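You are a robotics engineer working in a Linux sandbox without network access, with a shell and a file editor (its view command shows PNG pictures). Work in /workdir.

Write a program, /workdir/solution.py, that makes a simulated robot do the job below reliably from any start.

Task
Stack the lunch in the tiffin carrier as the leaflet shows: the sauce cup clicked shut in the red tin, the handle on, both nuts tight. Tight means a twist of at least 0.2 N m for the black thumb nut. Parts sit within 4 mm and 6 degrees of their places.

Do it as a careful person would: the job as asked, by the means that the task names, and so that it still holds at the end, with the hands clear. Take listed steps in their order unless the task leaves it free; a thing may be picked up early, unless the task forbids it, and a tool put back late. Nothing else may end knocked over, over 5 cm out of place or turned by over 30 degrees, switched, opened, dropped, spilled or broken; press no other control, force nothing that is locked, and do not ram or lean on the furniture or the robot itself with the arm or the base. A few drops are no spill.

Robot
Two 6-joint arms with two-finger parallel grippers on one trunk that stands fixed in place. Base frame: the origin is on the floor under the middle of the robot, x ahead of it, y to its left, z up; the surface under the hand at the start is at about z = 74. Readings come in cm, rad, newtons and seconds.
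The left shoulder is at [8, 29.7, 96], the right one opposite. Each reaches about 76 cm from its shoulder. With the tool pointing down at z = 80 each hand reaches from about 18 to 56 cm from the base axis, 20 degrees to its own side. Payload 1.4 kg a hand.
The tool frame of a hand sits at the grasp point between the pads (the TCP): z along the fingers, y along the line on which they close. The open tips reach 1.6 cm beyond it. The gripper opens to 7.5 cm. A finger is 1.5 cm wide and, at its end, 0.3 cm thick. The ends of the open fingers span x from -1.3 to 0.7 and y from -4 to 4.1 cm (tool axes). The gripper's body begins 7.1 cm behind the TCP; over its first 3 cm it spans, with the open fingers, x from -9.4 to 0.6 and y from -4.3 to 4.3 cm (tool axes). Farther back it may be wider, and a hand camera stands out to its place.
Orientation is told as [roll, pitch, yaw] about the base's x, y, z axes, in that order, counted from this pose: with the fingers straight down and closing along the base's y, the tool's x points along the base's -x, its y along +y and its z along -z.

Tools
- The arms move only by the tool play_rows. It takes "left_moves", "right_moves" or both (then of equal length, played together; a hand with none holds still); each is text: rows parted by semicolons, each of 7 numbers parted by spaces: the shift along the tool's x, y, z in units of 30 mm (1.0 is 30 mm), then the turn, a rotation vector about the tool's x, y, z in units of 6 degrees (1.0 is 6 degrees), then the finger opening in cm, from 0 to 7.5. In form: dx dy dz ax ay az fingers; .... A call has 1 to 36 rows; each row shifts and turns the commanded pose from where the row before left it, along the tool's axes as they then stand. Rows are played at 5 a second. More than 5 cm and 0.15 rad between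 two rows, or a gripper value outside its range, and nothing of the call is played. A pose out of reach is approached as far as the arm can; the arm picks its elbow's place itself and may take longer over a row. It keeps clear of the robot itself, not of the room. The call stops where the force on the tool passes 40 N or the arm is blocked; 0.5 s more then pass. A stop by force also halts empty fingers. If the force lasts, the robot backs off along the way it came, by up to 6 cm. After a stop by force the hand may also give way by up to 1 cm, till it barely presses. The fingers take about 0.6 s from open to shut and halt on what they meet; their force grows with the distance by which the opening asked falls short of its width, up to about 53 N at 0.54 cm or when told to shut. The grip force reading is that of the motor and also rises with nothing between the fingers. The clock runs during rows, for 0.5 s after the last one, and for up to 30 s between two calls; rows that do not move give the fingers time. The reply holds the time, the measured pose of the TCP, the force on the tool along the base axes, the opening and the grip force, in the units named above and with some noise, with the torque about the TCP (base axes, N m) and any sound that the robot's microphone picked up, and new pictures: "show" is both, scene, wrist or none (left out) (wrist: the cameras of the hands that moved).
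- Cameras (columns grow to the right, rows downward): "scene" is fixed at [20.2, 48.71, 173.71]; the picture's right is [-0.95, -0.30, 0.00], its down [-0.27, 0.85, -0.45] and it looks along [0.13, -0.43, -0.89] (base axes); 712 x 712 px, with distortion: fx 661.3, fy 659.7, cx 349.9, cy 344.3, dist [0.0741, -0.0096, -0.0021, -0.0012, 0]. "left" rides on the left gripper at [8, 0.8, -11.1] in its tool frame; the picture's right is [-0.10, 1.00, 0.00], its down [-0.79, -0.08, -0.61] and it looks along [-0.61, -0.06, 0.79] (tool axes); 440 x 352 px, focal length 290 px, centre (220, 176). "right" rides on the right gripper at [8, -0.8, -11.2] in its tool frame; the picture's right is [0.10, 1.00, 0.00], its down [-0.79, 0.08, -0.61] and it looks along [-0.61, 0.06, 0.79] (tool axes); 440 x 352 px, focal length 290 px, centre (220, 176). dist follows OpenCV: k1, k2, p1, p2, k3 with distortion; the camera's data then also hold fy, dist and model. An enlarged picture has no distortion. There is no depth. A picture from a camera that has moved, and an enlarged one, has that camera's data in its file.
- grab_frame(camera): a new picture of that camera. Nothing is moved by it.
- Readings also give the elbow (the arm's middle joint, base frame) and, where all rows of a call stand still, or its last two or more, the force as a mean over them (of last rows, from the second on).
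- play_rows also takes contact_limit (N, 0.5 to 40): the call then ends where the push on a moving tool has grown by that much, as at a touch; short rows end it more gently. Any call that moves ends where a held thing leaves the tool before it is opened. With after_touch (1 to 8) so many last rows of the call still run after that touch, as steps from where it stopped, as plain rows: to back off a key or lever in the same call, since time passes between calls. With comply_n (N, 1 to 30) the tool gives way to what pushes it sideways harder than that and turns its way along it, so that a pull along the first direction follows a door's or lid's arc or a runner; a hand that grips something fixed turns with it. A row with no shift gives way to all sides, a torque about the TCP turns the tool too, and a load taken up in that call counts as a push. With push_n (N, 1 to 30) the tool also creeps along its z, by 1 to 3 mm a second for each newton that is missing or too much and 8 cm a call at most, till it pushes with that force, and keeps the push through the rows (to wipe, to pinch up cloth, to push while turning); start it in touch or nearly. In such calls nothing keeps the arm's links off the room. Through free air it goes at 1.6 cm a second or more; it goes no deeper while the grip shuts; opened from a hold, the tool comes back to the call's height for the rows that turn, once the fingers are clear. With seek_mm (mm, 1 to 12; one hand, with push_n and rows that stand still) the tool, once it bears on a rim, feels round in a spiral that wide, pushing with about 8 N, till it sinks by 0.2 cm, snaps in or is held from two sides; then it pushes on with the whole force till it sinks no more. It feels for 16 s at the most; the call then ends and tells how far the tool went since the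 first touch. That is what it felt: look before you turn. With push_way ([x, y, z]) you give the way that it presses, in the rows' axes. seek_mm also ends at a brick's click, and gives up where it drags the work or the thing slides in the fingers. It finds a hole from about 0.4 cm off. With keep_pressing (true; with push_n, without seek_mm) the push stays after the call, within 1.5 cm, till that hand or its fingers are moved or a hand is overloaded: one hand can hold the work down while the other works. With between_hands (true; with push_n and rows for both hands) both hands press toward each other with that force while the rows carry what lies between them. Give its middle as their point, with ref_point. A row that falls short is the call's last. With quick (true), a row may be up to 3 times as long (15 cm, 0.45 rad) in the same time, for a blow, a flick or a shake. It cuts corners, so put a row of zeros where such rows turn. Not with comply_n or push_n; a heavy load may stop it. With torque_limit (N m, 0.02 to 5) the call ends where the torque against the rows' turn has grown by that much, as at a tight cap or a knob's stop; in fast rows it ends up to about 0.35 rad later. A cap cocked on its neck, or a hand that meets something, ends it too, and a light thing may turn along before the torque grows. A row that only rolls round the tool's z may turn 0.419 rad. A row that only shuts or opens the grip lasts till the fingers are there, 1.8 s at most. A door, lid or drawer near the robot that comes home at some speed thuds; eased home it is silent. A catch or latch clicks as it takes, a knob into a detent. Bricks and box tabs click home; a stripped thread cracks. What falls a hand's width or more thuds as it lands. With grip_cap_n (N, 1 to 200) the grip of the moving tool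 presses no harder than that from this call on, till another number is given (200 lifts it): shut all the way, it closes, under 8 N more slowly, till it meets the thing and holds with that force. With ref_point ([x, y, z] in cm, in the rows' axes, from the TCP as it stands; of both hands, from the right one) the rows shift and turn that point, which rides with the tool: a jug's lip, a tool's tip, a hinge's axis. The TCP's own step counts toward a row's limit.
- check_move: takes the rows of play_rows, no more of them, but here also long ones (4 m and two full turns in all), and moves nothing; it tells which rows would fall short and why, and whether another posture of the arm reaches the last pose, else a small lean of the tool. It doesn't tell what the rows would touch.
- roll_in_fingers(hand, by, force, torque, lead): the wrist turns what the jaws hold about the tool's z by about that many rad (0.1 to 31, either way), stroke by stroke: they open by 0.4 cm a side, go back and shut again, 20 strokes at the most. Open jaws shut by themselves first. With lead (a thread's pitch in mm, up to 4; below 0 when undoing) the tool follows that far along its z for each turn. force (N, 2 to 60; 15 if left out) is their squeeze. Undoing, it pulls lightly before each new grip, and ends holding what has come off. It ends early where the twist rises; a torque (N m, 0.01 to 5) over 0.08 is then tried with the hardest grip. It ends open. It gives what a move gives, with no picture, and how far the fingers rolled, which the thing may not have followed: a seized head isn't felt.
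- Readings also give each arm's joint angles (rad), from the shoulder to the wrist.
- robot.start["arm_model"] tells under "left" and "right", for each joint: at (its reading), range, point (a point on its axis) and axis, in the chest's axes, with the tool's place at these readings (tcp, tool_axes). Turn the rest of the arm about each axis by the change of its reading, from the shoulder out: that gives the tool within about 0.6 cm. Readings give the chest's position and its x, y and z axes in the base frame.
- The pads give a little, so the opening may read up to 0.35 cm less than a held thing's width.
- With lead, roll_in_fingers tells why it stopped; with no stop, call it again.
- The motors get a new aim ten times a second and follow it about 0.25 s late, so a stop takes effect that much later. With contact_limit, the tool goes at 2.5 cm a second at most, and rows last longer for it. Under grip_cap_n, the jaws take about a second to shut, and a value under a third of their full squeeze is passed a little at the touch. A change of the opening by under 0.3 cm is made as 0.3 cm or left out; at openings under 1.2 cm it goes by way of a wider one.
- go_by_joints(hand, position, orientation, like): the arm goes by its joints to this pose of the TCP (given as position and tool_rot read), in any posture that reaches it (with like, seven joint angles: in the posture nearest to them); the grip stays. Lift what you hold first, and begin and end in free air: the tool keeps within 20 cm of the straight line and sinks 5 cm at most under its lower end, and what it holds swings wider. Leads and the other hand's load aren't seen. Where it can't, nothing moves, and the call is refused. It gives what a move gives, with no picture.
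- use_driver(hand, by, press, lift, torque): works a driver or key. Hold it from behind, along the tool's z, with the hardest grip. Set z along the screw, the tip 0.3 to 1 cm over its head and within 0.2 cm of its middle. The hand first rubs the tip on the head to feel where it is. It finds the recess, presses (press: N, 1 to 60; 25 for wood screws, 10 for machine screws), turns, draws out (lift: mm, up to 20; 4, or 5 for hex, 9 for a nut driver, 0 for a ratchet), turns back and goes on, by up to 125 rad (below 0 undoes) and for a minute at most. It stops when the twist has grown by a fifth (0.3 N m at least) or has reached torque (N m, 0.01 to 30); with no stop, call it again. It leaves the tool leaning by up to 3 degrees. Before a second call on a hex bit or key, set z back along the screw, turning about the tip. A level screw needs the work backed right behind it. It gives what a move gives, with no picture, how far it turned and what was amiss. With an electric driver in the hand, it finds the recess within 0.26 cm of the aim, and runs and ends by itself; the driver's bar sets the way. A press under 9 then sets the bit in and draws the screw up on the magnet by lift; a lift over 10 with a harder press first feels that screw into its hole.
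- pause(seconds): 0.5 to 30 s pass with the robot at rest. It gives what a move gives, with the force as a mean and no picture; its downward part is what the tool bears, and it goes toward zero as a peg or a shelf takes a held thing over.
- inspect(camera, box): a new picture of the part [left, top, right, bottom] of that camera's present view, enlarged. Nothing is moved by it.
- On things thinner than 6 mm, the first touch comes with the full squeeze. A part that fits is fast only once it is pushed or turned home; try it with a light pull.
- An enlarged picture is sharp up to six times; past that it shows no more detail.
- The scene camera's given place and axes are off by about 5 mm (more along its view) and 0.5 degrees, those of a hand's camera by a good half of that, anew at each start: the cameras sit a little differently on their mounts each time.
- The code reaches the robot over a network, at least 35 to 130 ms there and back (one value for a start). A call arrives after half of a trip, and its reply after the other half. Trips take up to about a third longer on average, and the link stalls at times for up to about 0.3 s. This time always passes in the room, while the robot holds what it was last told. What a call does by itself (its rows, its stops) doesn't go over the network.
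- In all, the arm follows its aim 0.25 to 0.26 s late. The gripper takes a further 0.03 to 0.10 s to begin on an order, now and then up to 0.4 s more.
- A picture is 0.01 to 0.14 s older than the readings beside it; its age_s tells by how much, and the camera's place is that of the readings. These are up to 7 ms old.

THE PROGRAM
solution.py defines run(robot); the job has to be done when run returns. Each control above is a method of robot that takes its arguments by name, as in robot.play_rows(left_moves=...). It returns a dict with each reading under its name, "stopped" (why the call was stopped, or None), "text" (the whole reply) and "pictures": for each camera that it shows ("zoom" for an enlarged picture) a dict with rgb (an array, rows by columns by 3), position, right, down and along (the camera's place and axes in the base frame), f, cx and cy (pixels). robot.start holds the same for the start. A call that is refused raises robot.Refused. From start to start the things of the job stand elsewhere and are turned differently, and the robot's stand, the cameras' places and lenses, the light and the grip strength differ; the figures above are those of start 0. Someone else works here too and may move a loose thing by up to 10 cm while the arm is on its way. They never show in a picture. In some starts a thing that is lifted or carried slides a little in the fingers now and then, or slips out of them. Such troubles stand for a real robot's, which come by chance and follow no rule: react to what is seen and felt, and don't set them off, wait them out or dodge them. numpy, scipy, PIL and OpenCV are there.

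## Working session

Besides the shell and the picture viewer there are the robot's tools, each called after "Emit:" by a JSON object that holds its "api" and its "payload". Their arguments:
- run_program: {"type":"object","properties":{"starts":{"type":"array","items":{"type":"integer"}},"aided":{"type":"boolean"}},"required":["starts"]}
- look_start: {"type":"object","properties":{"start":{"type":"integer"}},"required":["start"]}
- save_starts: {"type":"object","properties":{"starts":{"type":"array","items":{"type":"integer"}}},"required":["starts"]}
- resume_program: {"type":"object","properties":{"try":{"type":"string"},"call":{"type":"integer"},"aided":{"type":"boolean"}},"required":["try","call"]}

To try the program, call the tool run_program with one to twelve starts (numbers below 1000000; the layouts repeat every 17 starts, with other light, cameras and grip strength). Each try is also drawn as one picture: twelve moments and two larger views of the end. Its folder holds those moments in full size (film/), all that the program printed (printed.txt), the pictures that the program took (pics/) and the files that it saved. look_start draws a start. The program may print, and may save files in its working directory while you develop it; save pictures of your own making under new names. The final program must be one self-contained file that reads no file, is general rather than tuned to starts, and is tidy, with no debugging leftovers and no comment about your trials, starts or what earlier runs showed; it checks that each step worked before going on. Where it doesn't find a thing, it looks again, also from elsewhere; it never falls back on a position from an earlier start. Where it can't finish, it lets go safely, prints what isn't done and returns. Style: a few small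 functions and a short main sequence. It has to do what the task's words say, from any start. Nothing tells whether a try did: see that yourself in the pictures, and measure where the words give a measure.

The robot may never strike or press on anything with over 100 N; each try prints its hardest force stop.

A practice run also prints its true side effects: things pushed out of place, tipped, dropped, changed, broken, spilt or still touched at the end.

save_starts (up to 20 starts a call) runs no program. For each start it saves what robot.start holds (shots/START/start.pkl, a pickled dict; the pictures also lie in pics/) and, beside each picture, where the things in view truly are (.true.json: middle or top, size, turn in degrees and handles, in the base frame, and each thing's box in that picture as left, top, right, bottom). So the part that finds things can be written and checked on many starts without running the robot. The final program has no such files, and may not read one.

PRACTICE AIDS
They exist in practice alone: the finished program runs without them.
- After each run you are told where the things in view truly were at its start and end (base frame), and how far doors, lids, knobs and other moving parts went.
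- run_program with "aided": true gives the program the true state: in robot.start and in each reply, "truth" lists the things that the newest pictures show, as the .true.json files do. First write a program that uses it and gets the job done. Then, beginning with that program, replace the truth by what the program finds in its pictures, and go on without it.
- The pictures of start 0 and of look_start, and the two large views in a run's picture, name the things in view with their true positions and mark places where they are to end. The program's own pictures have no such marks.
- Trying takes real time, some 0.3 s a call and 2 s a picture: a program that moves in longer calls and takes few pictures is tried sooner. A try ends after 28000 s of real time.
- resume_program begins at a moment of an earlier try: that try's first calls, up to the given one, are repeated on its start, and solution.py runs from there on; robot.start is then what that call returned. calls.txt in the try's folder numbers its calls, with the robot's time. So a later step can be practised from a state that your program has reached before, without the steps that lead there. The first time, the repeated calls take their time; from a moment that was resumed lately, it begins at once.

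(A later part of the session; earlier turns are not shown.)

```bash
cd /workdir; ls; wc -l src/*.py dev/*.py; cat src/p1*.py src/p2*.py
```

```text
build.sh
cp_trouble342.pkl
dev
mont.py
pics
runs
shots
solution.py
src
start0
   110 src/p1_geom.py
   203 src/p2_shapes.py
   181 src/p3_view.py
   185 src/p4_world.py
   199 src/p5_arm.py
   120 src/p6_look.py
   149 src/p7_plan.py
   183 src/p8_skills.py
    51 src/p9_job.py
    37 dev/arm0.py
    49 dev/cal.py
   104 dev/dbg.py
    13 dev/ev.py
    34 dev/exp1.py
    25 dev/exp2.py
    18 dev/exp3.py
    36 dev/exp4.py
    16 dev/exp5.py
     6 dev/exp6.py
    18 dev/exp7.py
    17 dev/exp8.py
    11 dev/exp9.py
    34 dev/fingers.py
    67 dev/geo.py
    37 dev/kin.py
     8 dev/lib.py
    13 dev/plot.py
    30 dev/refit.py
    14 dev/show.py
    71 dev/sim.py
    10 dev/simcp.py
     6 dev/sub.py
    38 dev/t_geo.py
    19 dev/t_plan.py
    14 dev/t_start.py
    17 dev/t_sweep.py
    15 dev/truth.py
   142 dev/vis.py
  2300 total
"""Stacks the lunch in the tiffin carrier. Lengths are in cm, angles in rad, forces in N.

Wire models of the things are fitted to the hand cameras' pictures. A Kalman filter folds the fits
into one estimate of where the things are and how far the arms' readings are off.
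"""
import itertools
from collections import namedtuple
from contextlib import contextmanager, suppress

import cv2
import numpy as np
from scipy.spatial import ConvexHull
from scipy.spatial.transform import Rotation

TABLE = 74.0
TRAY_FLOOR, TRAY_HALF = 0.4, 14.5
ROD, ROD_TOP = 7.0, 19.2
TRAYS = ('grey tray', 'brown tray')
RODS = ('first rod', 'second rod')
NUTS = ('first nut', 'second nut')
DEG = np.pi / 180

Grip = namedtuple('Grip', 'width opening tips force')
Seat = namedtuple('Seat', 'base height stations marks')


class Trouble(Exception):
    """A step did not work."""


# ---------------------------------------------------------------- poses and kinematics

def pose(place=(0, 0, 0), turn=(0, 0, 0)):
    T = np.eye(4)
    T[:3, :3], T[:3, 3] = cv2.Rodrigues(np.array(turn, float))[0], place
    return T


def inv(T):
    return np.linalg.inv(T)


def twist(T):
    return np.r_[T[:3, 3], Rotation.from_matrix(T[:3, :3]).as_rotvec()]


def apply(T, X):
    return np.asarray(X, float) @ T[:3, :3].T + T[:3, 3]


def wrap(angle):
    return (angle + np.pi) % (2 * np.pi) - np.pi


def level(x, y, z, yaw=0.0):
    return pose((x, y, z), (0, 0, yaw))


def yaw_of(T):
    return np.arctan2(T[1, 0], T[0, 0])


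def raised(T, height):
    return pose((0, 0, height)) @ T


def gap(A, B):
    """The distance and the angle between two poses."""
    d = twist(inv(A) @ B)
    return np.linalg.norm(d[:3]), np.linalg.norm(d[3:])


DOWN = pose(turn=(0, np.pi, 0))


def tool_pose(place, yaw=0.0, tilt=0.0, lean=0.0):
    """Fingers down; a tilt above 0 points them away from the camera's side."""
    return level(*place, yaw) @ pose(turn=(0, -tilt, 0)) @ pose(turn=(lean, 0, 0)) @ DOWN


UPPER_ARM, FOREARM, BEND = 26.4, np.hypot(6, 24.5), np.arctan2(6, 24.5)
TOOL = pose((4.4, 0, 16.63))
LIMITS = np.array([[-1.9, 1.9], [-1.53, 2.06], [BEND, 3.05], [-1.53, 1.53], [-1.53, 1.53], [-2.06, 2.06]])


def links(q):
    """The poses of upper arm, forearm, wrist and tool in the arm's own base frame."""
    upper = level(0, 0, 0, q[0]) @ pose((2, 0, 0), (0, q[1], 0))
    fore = upper @ pose((0, 0, UPPER_ARM), (0, q[2], 0))
    wrist = fore @ pose((-6, 0, 24.5), (0, q[3], 0))
    return upper, fore, wrist, wrist @ pose((0, 0, 7.4), (q[4], 0, 0)) @ level(0, 0, 0, q[5]) @ TOOL


def joints(T):
    """The joint angles for a tool pose in the arm's own base frame; out of reach, the elbow is straight."""
    x, y, z = apply(T, -TOOL[:3, 3])
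    heading = np.arctan2(y, x)
    R = level(0, 0, 0, -heading)[:3, :3] @ T[:3, :3]
    pitch = np.arctan2(R[0, 2], R[2, 2]) % (2 * np.pi)
    out, up = np.hypot(x, y) - 2 - 7.4 * np.sin(pitch), z - 7.4 * np.cos(pitch)
    elbow = np.arccos(np.clip((out ** 2 + up ** 2 - UPPER_ARM ** 2 - FOREARM ** 2) / (2 * UPPER_ARM * FOREARM), -1, 1))
    shoulder = np.arctan2(out, up) - np.arctan2(FOREARM * np.sin(elbow), UPPER_ARM + FOREARM * np.cos(elbow))
    return np.array([heading, shoulder, elbow + BEND, pitch - shoulder - elbow - BEND,
                     -np.arcsin(np.clip(R[1, 2], -1, 1)), np.arctan2(R[1, 0], R[1, 1])])


def joint_room(q):
    """How far the joints are from their limits; a nearly straight elbow counts as a limit."""
    return np.min(np.minimum(q - LIMITS[:, 0], LIMITS[:, 1] - q) - [0, 0, 0.2, 0, 0, 0])


# ---------------------------------------------------------------- models of the things and of the robot
# An edge is a function of the eye's place and a spacing. It gives points, their tangents, the outward
# direction, a sign (1: brighter outside, -1: darker outside, 0: either) and a weight.

def ring(z, r, x=0.0, side=0, sign=0, span=1.45, keep=None, weight=1.0):
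    """A level circle; side 1 is its half toward the eye, -1 its far half."""
    def sample(eye, step):
        half = span if side else np.pi
        n = max(int(2 * half * r / step), 10)
        a = np.arctan2(eye[1], eye[0] - x) + np.pi * (side < 0) + half * (2 * (np.arange(n) + 0.5) / n - 1)
        if keep:
            a = a[keep(r * np.cos(a) + x, r * np.sin(a))]
        out = np.c_[np.cos(a), np.sin(a), 0 * a]
        return out * r + [x, 0, z], np.c_[-out[:, 1], out[:, 0], 0 * a], out, sign, weight
    return sample


def line(a, b, weight=1.0):
    a, b = np.array(a, float), np.array(b, float)

    def sample(eye, step):
        n = max(int(np.linalg.norm(b - a) / step), 3)
        along = np.tile((b - a) / np.linalg.norm(b - a), (n, 1))
        return a + np.outer((np.arange(n) + 0.5) / n, b - a), along, along, 0, weight
    return sample


def outline(a, b, r, sign=0, weight=1.0):
    """The two sides of a cylinder with the axis a-b, as they show from the eye."""
    def sample(eye, step):
        X, along = line(a, b)(eye, step)[:2]
        toward = eye - a - along[0] * ((eye - a) @ along[0])
        c = min(r / np.linalg.norm(toward), 1.0)
        toward /= np.linalg.norm(toward)
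        out = np.repeat([c * toward + s * np.sqrt(1 - c * c) * np.cross(along[0], toward) for s in (1, -1)], len(X), 0)
        return np.vstack([X, X]) + r * out, np.vstack([along, along]), out, sign, weight * (c < 1)
    return sample


def wall(z0, z1, r, x=0.0, **options):
    return outline([x, 0, z0], [x, 0, z1], r, **options)


def spread(a, b, step):
    return np.linspace(a, b, int(np.linalg.norm(np.subtract(b, a)) / step) + 2)


def ball_round(points):
    middle = (points.min(0) + points.max(0)) / 2
    return middle, np.linalg.norm(points - middle, axis=1).max() + 0.5


class Tube:
    """An upright cylinder, hollow if it has an inner radius."""

    def __init__(self, z0, z1, outer, inner=-1.0, x=0.0):
        self.z, self.outer, self.inner, self.x = np.array([z0, z1]), outer, inner, x
        circles = [(z, outer) for z in spread(z0, z1, 0.8)] + [(z1, r) for r in spread(max(inner, 0), outer, 0.8)]
        self.points = np.vstack([ring(z, r, x)(np.ones(3), 0.5)[0] for z, r in circles])

    def hides(self, X, eye):
        d = eye - X
        t = np.sort(((self.z + [0.03, -0.03])[:, None] - X[:, 2]) / (d[:, 2] + 1e-9), 0).clip(0, 1)
        p, d = X[:, :2] - [self.x, 0], d[:, :2]
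        nearest = np.clip(-(p * d).sum(1) / ((d * d).sum(1) + 1e-9), *t)
        first, last, least = (np.linalg.norm(p + d * s[:, None], axis=1) for s in (*t, nearest))
        return (t[1] > t[0]) & (least < self.outer - 0.03) & (np.maximum(first, last) > self.inner + 0.03)


class Block:
    """The convex hull of some corners; its shadow in a picture is taken wider by the halo."""

    def __init__(self, corners, halo=-0.03, step=0.5):
        hull = ConvexHull(corners)
        self.planes, self.halo = np.unique(hull.equations.round(5), axis=0), halo
        sides = {tuple(sorted(pair)) for face in hull.simplices for pair in itertools.combinations(face, 2)}
        self.points = np.vstack([spread(hull.points[a], hull.points[b], step) for a, b in sides])
        self.middle, self.size = ball_round(self.points)

    def heights(self, X):
        return X @ self.planes[:, :3].T + self.planes[:, 3]

    def hides(self, X, eye):
        a, b = self.heights(X) - self.halo, self.heights(eye) - self.halo
        t = a / (a - b + 1e-12)
        return np.where(a > 0, np.where(b > 0, 2, t), 0).max(1) < np.where((b > 0) & (a <= 0), t, 1).min(1)


def box(x, y, z, **options):
    return Block(list(itertools.product(x, y, z)), **options)


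class Shape:
    """Edges to fit, solids that hide and obstruct, and painted lines as (edge, colour).

    The period is the turn after which it looks the same (0: round); the error is that of its measures.
    """

    def __init__(self, edges, solids, paint, period=0.0, error=0.02):
        self.edges, self.solids, self.paint, self.period, self.error = edges, solids, paint, period, error
        self.points = np.vstack([solid.points for solid in solids])
        self.middle, self.size = ball_round(self.points)
        self.radius, self.height = np.hypot(*self.points.T[:2]).max(), self.points[:, 2].max()

    def hides(self, X, eye):
        return np.any([solid.hides(X, eye) for solid in self.solids], 0)

    def sample(self, edges, eye, step):
        parts = [edge(eye, step) for edge in edges]
        columns = [np.vstack([p[i] for p in parts]) for i in range(3)]
        columns += [np.concatenate([np.full(len(p[0]), p[i], float) for p in parts]) for i in (3, 4)]
        keep = ~self.hides(columns[0], eye) & (columns[4] > 0)
        return [column[keep] for column in columns]


def tin_shape(colour, filling):
    edges = [ring(5, 5.2, side=1, sign=-1), ring(4.79, 5.2, side=-1, sign=-1), ring(4.79, 5.5, side=1, sign=1),
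             ring(5, 5.5, side=-1, sign=1), wall(0.6, 4.6, 5.5), ring(0.42, 5.5, side=1, weight=0.5)]
    solids = [Tube(0.4, 5, 5.5, 5.2), Tube(0, filling, 5.2)]
    for x in (-ROD, ROD):
        free = dict(keep=lambda a, b: np.abs(a) > 6.4)
        edges += [ring(4.66, 0.41, x, weight=2), ring(4.66, 1.15, x, weight=1.5, **free), ring(3.42, 1.15, x, 1, **free)]
        solids += [Tube(3.42, 4.66, 1.15, 0.41, x)]
    return Shape(edges, solids, [(ring(2.8, 5.5, side=1, span=0.8), colour)], np.pi)


def frame_shape():
    free = dict(keep=lambda a, b: np.abs(b) > 1.3)
    edges, solids = [ring(0.58, 5.8, **free), ring(0.03, 5.8, side=1, weight=0.5, **free)], [Tube(0, 0.58, 5.8)]
    for s in (-1, 1):
        edges += [wall(1.0, ROD_TOP - 0.3, 0.295, s * ROD), ring(ROD_TOP, 0.17, s * ROD, side=-1, span=1.0)]
        edges += [line([s * 8.26, -1.1, 0.56], [s * 8.26, 1.1, 0.56])]
        edges += [line([s * 5.8, y, 0.56], [s * 8.2, y, 0.56]) for y in (-1.2, 1.2)]
        solids += [Tube(0, ROD_TOP - 0.1, 0.3, x=s * ROD), box((s * 5.7, s * 8.26), (-1.2, 1.2), (0, 0.56))]
    return Shape(edges, solids, [(ring(0.6, 4), 'grey')], np.pi)


def handle_shape():
    edges = [outline([-2.1, 0, 7.4], [2.1, 0, 7.4], 0.8)] + [line([-5.9, y, 3.48], [5.9, y, 3.48]) for y in (-0.8, 0.8)]
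    grip = [(x, 0.8 * np.cos(a), 7.4 + 0.8 * np.sin(a)) for x in (-2.2, 2.2) for a in np.arange(8) * np.pi / 4]
    solids = [box((-6.2, 6.2), (-0.8, 0.8), (3.05, 3.5)), Block(grip)]
    for s in (-1, 1):
        x = s * ROD
        edges += [ring(3.5, 0.41, x, weight=2), ring(3.5, 1.0, x, keep=lambda a, b: np.abs(a) > 6.3, weight=1.5),
                  wall(0.2, 3.0, 1.0, x), ring(0, 1.0, x, side=1, weight=0.5)]
        solids += [Tube(0, 3.5, 1.0, 0.41, x), Tube(3.5, 7.6, 0.3, x=s * 2.7)]
    return Shape(edges, solids, [(line([-1.7, 0, 8.2], [1.7, 0, 8.2]), 'brown')], np.pi)


def open_fingers_shape():
    """The outlines of the wide open fingers as the hand's camera sees them, in the tool's frame."""
    ends = [((0.72, 3.9, 1.3), (0.72, 4.41, -1.5)), ((0.72, 4.76, -2.3), (0.72, 5.68, -4.5)),
            ((-1.16, 3.75, 1.0), (-3.76, 3.75, -3.0)), ((0.72, 3.72, 1.2), (0.72, 3.87, 1.2))]
    return Shape([line(*np.multiply(pair, (1, s, 1))) for pair in ends for s in (-1, 1)],
                 [box((-0.1, 0.1), (-6, 6), (-4.5, 1.6), halo=-9)], [])


def tray_shape(colour):
    edges, solids = [], []
    for k in range(4):
        T = level(0, 0, 0, k * np.pi / 2)
        edges += [line(*apply(T, [(14.42, y, 1.35) for y in (-12.5, 12.5)]))]
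        solids += [Block(apply(T, list(itertools.product((13.9, 14.5), (-14.5, 14.5), (0, 1.4)))), -0.2, 0.7)]
    return Shape(edges, solids, [(ring(TRAY_FLOOR, 12), colour)], np.pi / 2, 0.15)


NUT = Shape([ring(1.7, 1.1, side=-1, sign=1, span=0.9), wall(0.1, 1.3, 1.3, sign=1), ring(0.03, 1.3, side=1, sign=1)],
            [Tube(0, 1.4, 1.3), Tube(0, 1.7, 1.1)], [(ring(1.7, 0.7), 'black')])
ROD_END = Shape([wall(-3, -0.3, 0.295), ring(0, 0.17, side=-1, span=1.0)], [Tube(-3, -0.1, 0.1)], [])
SHAPES = {
    'yellow tin': tin_shape('yellow', 2.8),
    'red tin': tin_shape('red', 0.6),
    'green tin': tin_shape('green', 2.8),
    'lid': Shape([ring(0.88, 5.67, sign=-1), wall(1.5, 2.8, 1.51, sign=1), ring(2.87, 1.51, side=-1, sign=1),
                  ring(1.46, 1.48, side=1, sign=1)], [Tube(0, 0.88, 5.65), Tube(0.88, 2.87, 1.5)],
                 [(ring(1.0, 4.2), 'cream'), (ring(2.9, 0.8), 'black')], error=0.04),
    'frame': frame_shape(),
    'grey tray': tray_shape('grey'),
    'brown tray': tray_shape('brown'),
    'handle': handle_shape(),
    'cap': Shape([ring(1.03, 2.38, side=-1), wall(0.1, 0.95, 2.4), ring(0.03, 2.4, side=1)], [Tube(0, 1.0, 2.38)],
                 [(ring(1.1, 1.5), 'blue')]),
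    'cup': Shape([ring(2.8, 2.03, side=-1, sign=-1), ring(2.8, 1.84, side=1, sign=1), wall(0.3, 2.6, 2.05, sign=-1),
                  ring(0.08, 2.03, side=1, sign=-1)], [Tube(0, 2.8, 2.03, 1.84), Tube(0, 1.9, 2)],
                 [(ring(2.4, 0.6), 'sauce')]),
    'first nut': NUT,
    'second nut': NUT,
    'first rod': ROD_END,
    'second rod': ROD_END,
    'left': open_fingers_shape(),
    'right': open_fingers_shape(),
}

ROBOT_PART = dict(halo=0.3, step=1.5)
FINGERS = [Block([(x, s * y, z) for z, xs, ys in ((1.6, (-0.75, 0.7), (0, 0.3)), (-2, (-3.7, 0.7), (0, 0.9)),
                                                  (-6.6, (-9.4, 0.7), (0, 2.4))) for x in xs for y in ys], **ROBOT_PART)
           for s in (-1, 1)]
HAND = [box((-9.5, 1.1), (-4.8, 4.8), (-11, -6.6), **ROBOT_PART), box((-7.5, -1.3), (-3.1, 3.1), (-20, -11), **ROBOT_PART)]
CAMERA = box((0, 10.8), (-2.2, 2.2), (-13.8, -10.4), **ROBOT_PART)
ARM = [box((-4.5, 4.5), (-4.5, 4.5), (0, 30), **ROBOT_PART), box((-10, -1), (-4, 4), (-4, 28), **ROBOT_PART),
       box((-9.5, 3.5), (-3.6, 3.6), (-3.5, 11), **ROBOT_PART)]
```

```bash
cd /workdir; cat src/p3*.py src/p4*.py
```

```text
# ---------------------------------------------------------------- fitting a model to a picture
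# Poses are given in the camera's frame here.

COLOURS = {  # ranges of hue (degrees), saturation, and brightness relative to the table's
    'yellow': ((32, 65), (0.5, 1), (0.2, 9)),
    'green': ((110, 180), (0.3, 1), (0.1, 9)),
    'red': ((-20, 13), (0.6, 1), (0.15, 9)),
    'blue': ((195, 240), (0.4, 1), (0.3, 9)),
    'cream': ((25, 70), (0.15, 0.55), (0.7, 9)),
    'brown': ((0, 32), (0.35, 0.9), (0.2, 9)),
    'sauce': ((-30, 45), (0.1, 0.9), (0.1, 0.75)),
    'grey': ((-60, 300), (0, 0.3), (0.25, 9)),
    'black': ((-60, 300), (0, 1), (0, 0.45)),
}
DIRECTIONS = 8
RANDOM = np.random.default_rng(0)


def lookup(image, u):
    u = u.astype(np.float32)
    return cv2.remap(image, u[..., 0], u[..., 1], cv2.INTER_LINEAR, borderMode=cv2.BORDER_REPLICATE)


class View:
    """One picture, with the bodies (solid or shape, pose) that may hide things in it."""

    def __init__(self, picture):
        self.rgb, self.f = picture['rgb'], picture['f']
        self.centre = np.array([picture['cx'], picture['cy']]) - 0.5
        self.size = np.array(self.rgb.shape[1::-1])
        self.image = cv2.GaussianBlur(np.sqrt(self.rgb.astype(np.float32) + 10), (0, 0), 0.7)
        self.hsv = cv2.cvtColor(self.image ** 2 - 9.9, cv2.COLOR_RGB2HSV)
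        self.hsv[..., 0] = (self.hsv[..., 0] + 60) % 360 - 60
        self.hsv[..., 2] /= np.percentile(self.hsv[..., 2], 85)
        self.bodies, self.maps = [], {}

    def project(self, X):
        return X[..., :2] / np.maximum(X[..., 2:], 0.5) * self.f + self.centre

    def inside(self, u):
        return ((u > 3) & (u < self.size - 4)).all(-1)

    def samples(self, shape, T, edges, spacing):
        """Points on those edges of a shape that face the camera: place in the shape, pixel, normal, sign, weight."""
        step = max(spacing * np.linalg.norm(apply(T, shape.middle)) / self.f, 0.06)
        X, along, out, sign, weight = shape.sample(edges, inv(T)[:3, 3], step)
        u = self.project(apply(T, X))
        tangent = self.project(apply(T, X + 0.01 * along)) - u
        normal = tangent[:, ::-1] * [1, -1] / (np.linalg.norm(tangent, axis=1)[:, None] + 1e-9)
        return X, u, normal, sign * np.sign(((self.project(apply(T, X + 0.01 * out)) - u) * normal).sum(1)), weight

    def points(self, shape, T, spacing=4):
        """The samples that are in sight, and their share."""
        samples = self.samples(shape, T, shape.edges, spacing)
        keep = self.inside(samples[1]) & in_sight(apply(T, samples[0]), self.bodies)
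        return [column[keep] for column in samples] + [samples[4] @ keep / samples[4].sum()]

    def motion(self, T, X):
        """How the pixels of the points move with a small twist of the shape: points by 2 by 6."""
        moves = [np.broadcast_to(e, X.shape) for e in np.eye(3)] + [np.cross(e, X) for e in np.eye(3)]
        u = self.project(apply(T, X))
        return np.stack([self.project(apply(T, X + 1e-4 * move)) - u for move in moves], -1) / 1e-4

    def edge_maps(self, slack):
        """For each direction, how clearly an edge of that direction runs within the slack of each pixel."""
        if slack not in self.maps:
            dx, dy = (cv2.Sobel(self.image, cv2.CV_32F, *order) / 8 for order in ((1, 0), (0, 1)))
            tensor = ((dx + 1j * dy) ** 2).sum(2)
            strength = np.abs(tensor) / (np.abs(tensor) + 0.06)
            disc = cv2.getStructuringElement(cv2.MORPH_ELLIPSE, (2 * slack - 1,) * 2)
            maps = [strength * np.cos(np.angle(tensor) / 2 - k * np.pi / DIRECTIONS) ** 8 for k in range(DIRECTIONS)]
            maps = np.array([cv2.GaussianBlur(cv2.dilate(m, disc), (0, 0), 0.6 * slack) for m in maps])
            self.maps[slack] = np.pad(maps - 0.7 * np.roll(maps, DIRECTIONS // 2, 0), ((0, 0), (1, 1), (1, 1)))
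        return self.maps[slack]

    def edge_score(self, u, normal, weight, slack):
        """How well each set of pixels lies on edges."""
        k = np.round(np.arctan2(normal[:, 1], normal[:, 0]) / np.pi * DIRECTIONS).astype(int) % DIRECTIONS
        u = (u + 1.5).astype(int).clip(0, self.size + 1)
        return self.edge_maps(slack)[k, u[..., 1], u[..., 0]] @ weight / weight.sum()

    def paint_score(self, shape, T, moves=np.zeros((1, 3))):
        """For each shift of the shape, the share of the shape's painted points that show their colour."""
        score = np.ones(len(moves))
        for edge, colour in shape.paint:
            X = self.samples(shape, T, [edge], 10)[0]
            if len(X) < 3:
                return 0 * score
            seen = lookup(self.hsv, self.project(apply(T, X + moves[:, None])))
            low, high = np.array(COLOURS[colour]).T
            score = np.minimum(score, ((seen >= low) & (seen <= high)).all(-1).mean(1))
        return score

    def nearest_edges(self, u, normal, sign, reach):
        """For each point the offset of the likeliest edge along its normal, and that edge's strength."""
        d = np.arange(-np.ceil(reach) - 1, np.ceil(reach) + 1.1, 0.5)
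        across = u[:, None] + normal[:, None] * d[:, None]
        profile = np.mean([lookup(self.image, across + k * normal[:, None, ::-1] * [1, -1]) for k in range(-2, 3)], 0)
        rise = profile[:, 2:] - profile[:, :-2]
        strength = np.linalg.norm(rise, axis=2) * np.where(rise.sum(2) * sign[:, None] < 0, 0.15, 1)
        before, at, after, d = strength[:, :-2], strength[:, 1:-1], strength[:, 2:], d[2:-2]
        peaks = at * ((at >= before) & (at >= after))
        best = np.arange(len(u)), (np.sqrt(peaks) * np.exp(-(d / reach) ** 2)).argmax(1)
        between = 0.25 * np.clip((before - after) / (before - 2 * at + after - 1e-9), -1, 1)
        return d[best[1]] + between[best], peaks[best]

    def guess(self, shape, T, S):
        """The best of many twists drawn from the covariance S, narrowed down step by step."""
        root, x = np.linalg.cholesky(S), np.zeros(6)
        J = self.motion(T, self.points(shape, T)[0]) @ root
        if len(J) < 8:
            return x
        sway, axes = np.linalg.eigh(np.einsum('nik,nil->kl', J, J) / len(J))
        sway, width = np.sqrt(sway.clip(1e-9)), 1.2
        for slack, count in ((8, 12000), (4, 6000), (2, 3000)):
            if sway.max() > 1.5 * slack or slack == 2:
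                at = T @ pose(*(root @ x).reshape(2, 3))
                X, u, normal, _, weight, _ = self.points(shape, at, spacing=6)
                if len(X) < 8:
                    break
                moves = RANDOM.normal(size=(count, 6)) * width @ axes.T
                moves[0] = 0
                score = self.edge_score(u + np.tensordot(moves @ root.T, self.motion(at, X), (1, 2)), normal, weight, slack)
                x = x + moves[np.argmax(score - 0.01 * ((x + moves) ** 2).sum(1))]
                width = np.minimum(1.0, slack / sway)
        return root @ x

    def fit(self, shape, T, S):
        """Fits the shape near T. Gives the twist, its covariance, the share of points on edges and the share in sight."""
        x, prior = self.guess(shape, T, S), np.linalg.inv(S)
        blur = np.hypot(0.5, 0.025 * self.f / np.linalg.norm(T[:3, 3]))
        for reach in blur * np.array([6, 5, 4, 3, 3]):
            at = T @ pose(x[:3], x[3:])
            X, u, normal, sign, weight, share = self.points(shape, at)
            if len(X) < 12:
                return x, S, 0.0, 0.0
            offset, strength = self.nearest_edges(u, normal, sign, reach)
            J = np.einsum('ni,nik->nk', normal, self.motion(at, X))
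            offset, trust = offset + J @ x, weight * np.minimum(strength / 0.4, 1) * min(1, 40 / len(X)) / blur ** 2
            for _ in range(5):
                w = trust / (1 + ((offset - J @ x) / (0.25 * reach)) ** 2)
                covariance = np.linalg.inv(prior + J.T @ (J * w[:, None]))
                x = covariance @ J.T @ (w * offset)
        hits = (np.abs(offset - J @ x) < 1.5 * blur) * np.clip(strength / 0.15 - 0.6, 0, 1)
        telling = [hits @ w / w.sum() for w in (weight, 1.0 * (weight > 1)) if w.sum() > 11]
        return x, covariance, min(telling[0], telling[-1] + 0.2) if telling else 0.0, share

    def candidates(self, shape, T, reach):
        """Rough poses of a shape that rests within reach of T, the likeliest first."""
        tile, found = min(reach, 5.0), []
        step = min(0.5, reach / 6)
        grid = np.array([(x, y, 0) for x in spread(-tile, tile, step) for y in spread(-tile, tile, step)])
        for x, y in itertools.product(np.arange(tile - reach, reach, 2 * tile), repeat=2):
            middle = T @ pose((x, y, 0))
            tops = apply(middle, grid + (0, 0, min(shape.height, 5)))
            places = grid[self.inside(self.project(tops)) & in_sight(tops, self.bodies if shape.radius < 6 else ())]
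            slack = int(np.clip(1.5 + 0.5 * step * self.f / np.linalg.norm(middle[:3, 3]), 3, 6))
            here = []
            for yaw in np.arange(0, shape.period or 0.01, 0.08) if len(places) else ():
                at, moves = middle @ level(0, 0, 0, yaw), places @ level(0, 0, 0, yaw)[:3, :3]
                moves = moves[self.paint_score(shape, at, moves) > 0.5]
                if len(moves):
                    X, _, normal, _, weight = self.samples(shape, at, shape.edges, 8)
                    score = self.edge_score(self.project(apply(at, X + moves[:, None])), normal, weight, slack)
                    here.append((score.max(), at @ pose(moves[score.argmax()])))
            found += sorted(here, key=lambda c: -c[0])[:1]
        return [T for score, T in sorted(found, key=lambda c: -c[0]) if score > 0.1]


def in_sight(X, bodies, eye=np.zeros(3)):
    """Which of the points no body hides from the eye."""
    free = np.ones(len(X), bool)
    rays = (X - eye) / np.linalg.norm(X - eye, axis=1)[:, None]
    for body, T in bodies:
        middle = apply(T, body.middle) - eye
        if (middle @ middle - (rays @ middle) ** 2 < body.size ** 2).any():
            back = inv(T)
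            free &= ~body.hides(apply(back, X), apply(back, eye))
    return free


# ---------------------------------------------------------------- what is known about the scene

RESTING = np.array([0.3, 0.3, 0.02, 0.002, 0.002, 0.04])
FOUND = np.array([0.6, 0.6, 0.05, 0.002, 0.002, 0.08])
HELD = np.array([0.25, 0.25, 0.2, 0.03, 0.03, 0.04])
SEATED = np.array([0.1, 0.1, 0.05, 0.004, 0.004, 0.012])
RIGID = np.array([0.01, 0.01, 0.01, 0.001, 0.001, 0.001])
GOOD_FIT = 0.6


class Filter:
    """A Gaussian estimate of named groups of small errors."""

    def __init__(self):
        self.mean, self.cov, self.groups = np.zeros(0), np.zeros((0, 0)), {}

    def __getitem__(self, name):
        return self.mean[self.groups[name]]

    def renew(self, name, sigma, kept=0.0):
        """Forgets a group, all but the kept share of it."""
        if name not in self.groups:
            self.groups[name] = len(self.mean) + np.arange(len(sigma))
            self.mean, self.cov = np.pad(self.mean, (0, len(sigma))), np.pad(self.cov, (0, len(sigma)))
        i, scale = self.groups[name], np.ones(len(self.mean))
        scale[i] = kept
        self.mean *= scale
        self.cov *= np.outer(scale, scale)
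        self.loosen(name, sigma * np.sqrt(1 - np.square(kept)))

    def loosen(self, name, sigma):
        self.cov[self.groups[name], self.groups[name]] += np.square(sigma)

    def jacobian(self, predict, names):
        """The pose that predict gives, and how it twists with the errors of the named groups."""
        T, J = predict(), np.zeros((6, len(self.mean)))
        for i in np.concatenate([self.groups[name] for name in set(names)]):
            self.mean[i] += 1e-5
            D = inv(T) @ predict()
            self.mean[i] -= 1e-5
            J[:, i] = np.r_[D[:3, 3], D[2, 1], D[0, 2], D[1, 0]] / 1e-5
        return T, J

    def update(self, J, before, x, after):
        """Takes in that a twist with the covariance before was fitted as x, with the covariance after."""
        gain = self.cov @ J.T @ np.linalg.inv(before)
        self.mean += gain @ x
        self.cov += gain @ (after - before) @ gain.T
        self.cov = (self.cov + self.cov.T) / 2


class World:
    """The arms and the things. A thing rests on the table, or rides on an arm or on another thing."""

    def __init__(self, robot):
        self.robot, self.errors, self.things = robot, Filter(), {}
        self.arms = {side: Arm(self, side) for side in ('left', 'right')}

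    def pose(self, name):
        if name in self.arms:
            return self.arms[name].tool()
        carrier, T = self.things[name]
        T = T @ pose(*self.errors[name].reshape(2, 3))
        return self.pose(carrier) @ T if carrier else T

    def groups(self, name):
        """The groups of errors that a pose depends on."""
        if name in self.arms:
            return self.arms[name].groups
        return [name] + self.groups(self.things[name][0]) if name else []

    def put(self, name, T, sigma, carrier=None):
        self.things[name] = carrier, inv(self.pose(carrier)) @ T if carrier else T
        self.errors.renew(name, sigma)

    def load(self, arm):
        return [name for name, (carrier, _) in self.things.items() if carrier == arm.side]

    def off_trays(self, X):
        """How far each point lies outside the trays; inside one, it is below 0."""
        return np.min([np.abs(apply(inv(self.pose(tray)), X)[..., :2]).max(-1) for tray in TRAYS], 0) - TRAY_HALF

    def floor(self, name, place):
        """The height at which a thing rests at a place."""
        off = set(TRAYS) <= set(self.things) and self.off_trays(place) > 0
        return TABLE if off or name in ('frame', *TRAYS) else TABLE + TRAY_FLOOR

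    def bodies(self, without=()):
        """The shapes of the things and the parts of the arms, with their poses."""
        bodies = [(SHAPES[name], self.pose(name)) for name in self.things if name not in without]
        return bodies + [part for side, arm in self.arms.items() if side not in without for part in arm.parts()]

    def expect(self, arm, name):
        """A thing's pose as the arm's camera should see it, the Jacobian, and the covariance."""
        T, J = self.errors.jacobian(lambda: inv(arm.eye()) @ self.pose(name), arm.groups + self.groups(name))
        S = J @ self.errors.cov @ J.T + np.diag(SHAPES[name].error * np.array([0.7] * 3 + [0.1] * 3)) ** 2
        ray = inv(T)[:3, 3] * SHAPES[name].error / SHAPES[name].radius
        S[:3, :3] += np.outer(ray, ray)
        return T, J, S

    def doubt(self, name, base):
        """How unsure the place of a thing's rim is, sideways, as seen from another thing."""
        _, J = self.errors.jacobian(lambda: inv(self.pose(base)) @ self.pose(name), self.groups(base) + self.groups(name))
        lever = ROD * (SHAPES[name].period > 0)
        return np.sqrt(np.diag(J @ self.errors.cov @ J.T) @ [1, 1, 0, 0, 0, lever ** 2])

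    def aim(self, view, arm, name):
        """Tells the view what may hide the thing."""
        back, itself = inv(arm.eye()), ('frame', *RODS) if name in ('frame', *RODS) else [name]
        view.bodies = [(body, back @ T) for body, T in self.bodies(itself) if body is not CAMERA]

    def measure(self, view, arm, name):
        """Fits a thing near its expected pose. Gives True if it is there, False if not, None if it is out of sight."""
        self.aim(view, arm, name)
        T, J, S = self.expect(arm, name)
        x, covariance, hits, share = view.fit(SHAPES[name], T, S)
        vague = np.trace(S[:3, :3]) > 1
        if share < (0.5 if vague else 0.15 if name == 'frame' else 0.25):
            return None
        good = bool(hits > GOOD_FIT + 0.1 * vague and x @ np.linalg.solve(S, x) < 30)
        if good:
            self.errors.update(J, S, x, covariance)
        return good

    def sightings(self, view, arm, name, centre, reach):
        """Where a thing may rest within reach of the centre, as (share of its edges found, pose), the best first."""
        shape, fits = SHAPES[name], []
        self.aim(view, arm, name)
        for T in view.candidates(shape, inv(arm.eye()) @ level(*centre[:2], self.floor(name, centre)), reach)[:6]:
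            T = arm.eye() @ T
            self.put(name, level(*T[:2, 3], self.floor(name, T[:3, 3]), yaw_of(T)), FOUND)
            T, J, S = self.expect(arm, name)
            x, _, hits, share = view.fit(shape, T, S)
            moved = (self.errors.cov @ J.T @ np.linalg.solve(S, x))[self.errors.groups[name]]
            if share > 0.5 and view.paint_score(shape, T @ pose(x[:3], x[3:]))[0] > 0.5:
                fits.append((hits, self.pose(name) @ pose(moved[:3], moved[3:])))
            del self.things[name]
        return sorted(fits, key=lambda fit: -fit[0])

    def search(self, view, arm, name, centre, reach):
        """Looks for a thing within reach of the centre, and takes it in if an enlarged picture bears it out."""
        for hits, T in self.sightings(view, arm, name, centre, reach)[:3]:
            if hits > GOOD_FIT - 0.1:
                close = arm.picture(apply(T, SHAPES[name].points))
                for hits, T in self.sightings(close, arm, name, T[:3, 3], 0.6):
                    self.put(name, T, FOUND)
                    if hits > GOOD_FIT + 0.1 and self.measure(close, arm, name):
                        return True
                    del self.things[name]
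        return False

    def look(self, arm, names, more=()):
        """Measures things in a picture enlarged on the names, and some more. Gives what measure gives, by name."""
        view = arm.picture(np.vstack([apply(self.pose(name), SHAPES[name].points) for name in names]))
        return {name: self.measure(view, arm, name) for name in sorted({*names, *more}, key=lambda n: (-SHAPES[n].size, n))}

    def obstacles(self, arm, without=()):
        """A function that tells how clear of all else the arm is with its load. The leaflet stands behind the trays."""
        other = self.other(arm)
        cloud = np.vstack([apply(T, body.points) for body, T in self.bodies([*without, *self.load(arm), *self.arms])]
                          + [np.empty((0, 3))])
        robot = np.vstack([apply(T, body.points) for body, T in other.parts() + other.planned])
        robot = robot[:0] if other.side in without else robot
        behind = max([apply(self.pose(tray), SHAPES[tray].points)[:, 0].max() + 8 for tray in TRAYS if tray in self.things]
                     + [60])

        def clearance(q, width, load=()):
            parts = arm.parts(q, width)
            parts += [(body, parts[0][1] @ T) for body, T in load]
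            least = 6.0
            for body, T in parts:
                corners = apply(T, body.points)
                low, high = corners.min(0), corners.max(0)
                least = min(least, low[2] - TABLE, behind - high[0])
                for X, margin in ((cloud, 0), (robot, 2.5)):
                    X = X[((X > low - least - margin) & (X < high + least + margin)).all(1)]
                    if len(X):
                        least = min(least, body.heights(apply(inv(T), X)).max(1).min() - margin)
            return least
        return clearance

    def other(self, arm):
        return self.arms['left' if arm.side == 'right' else 'right']
```

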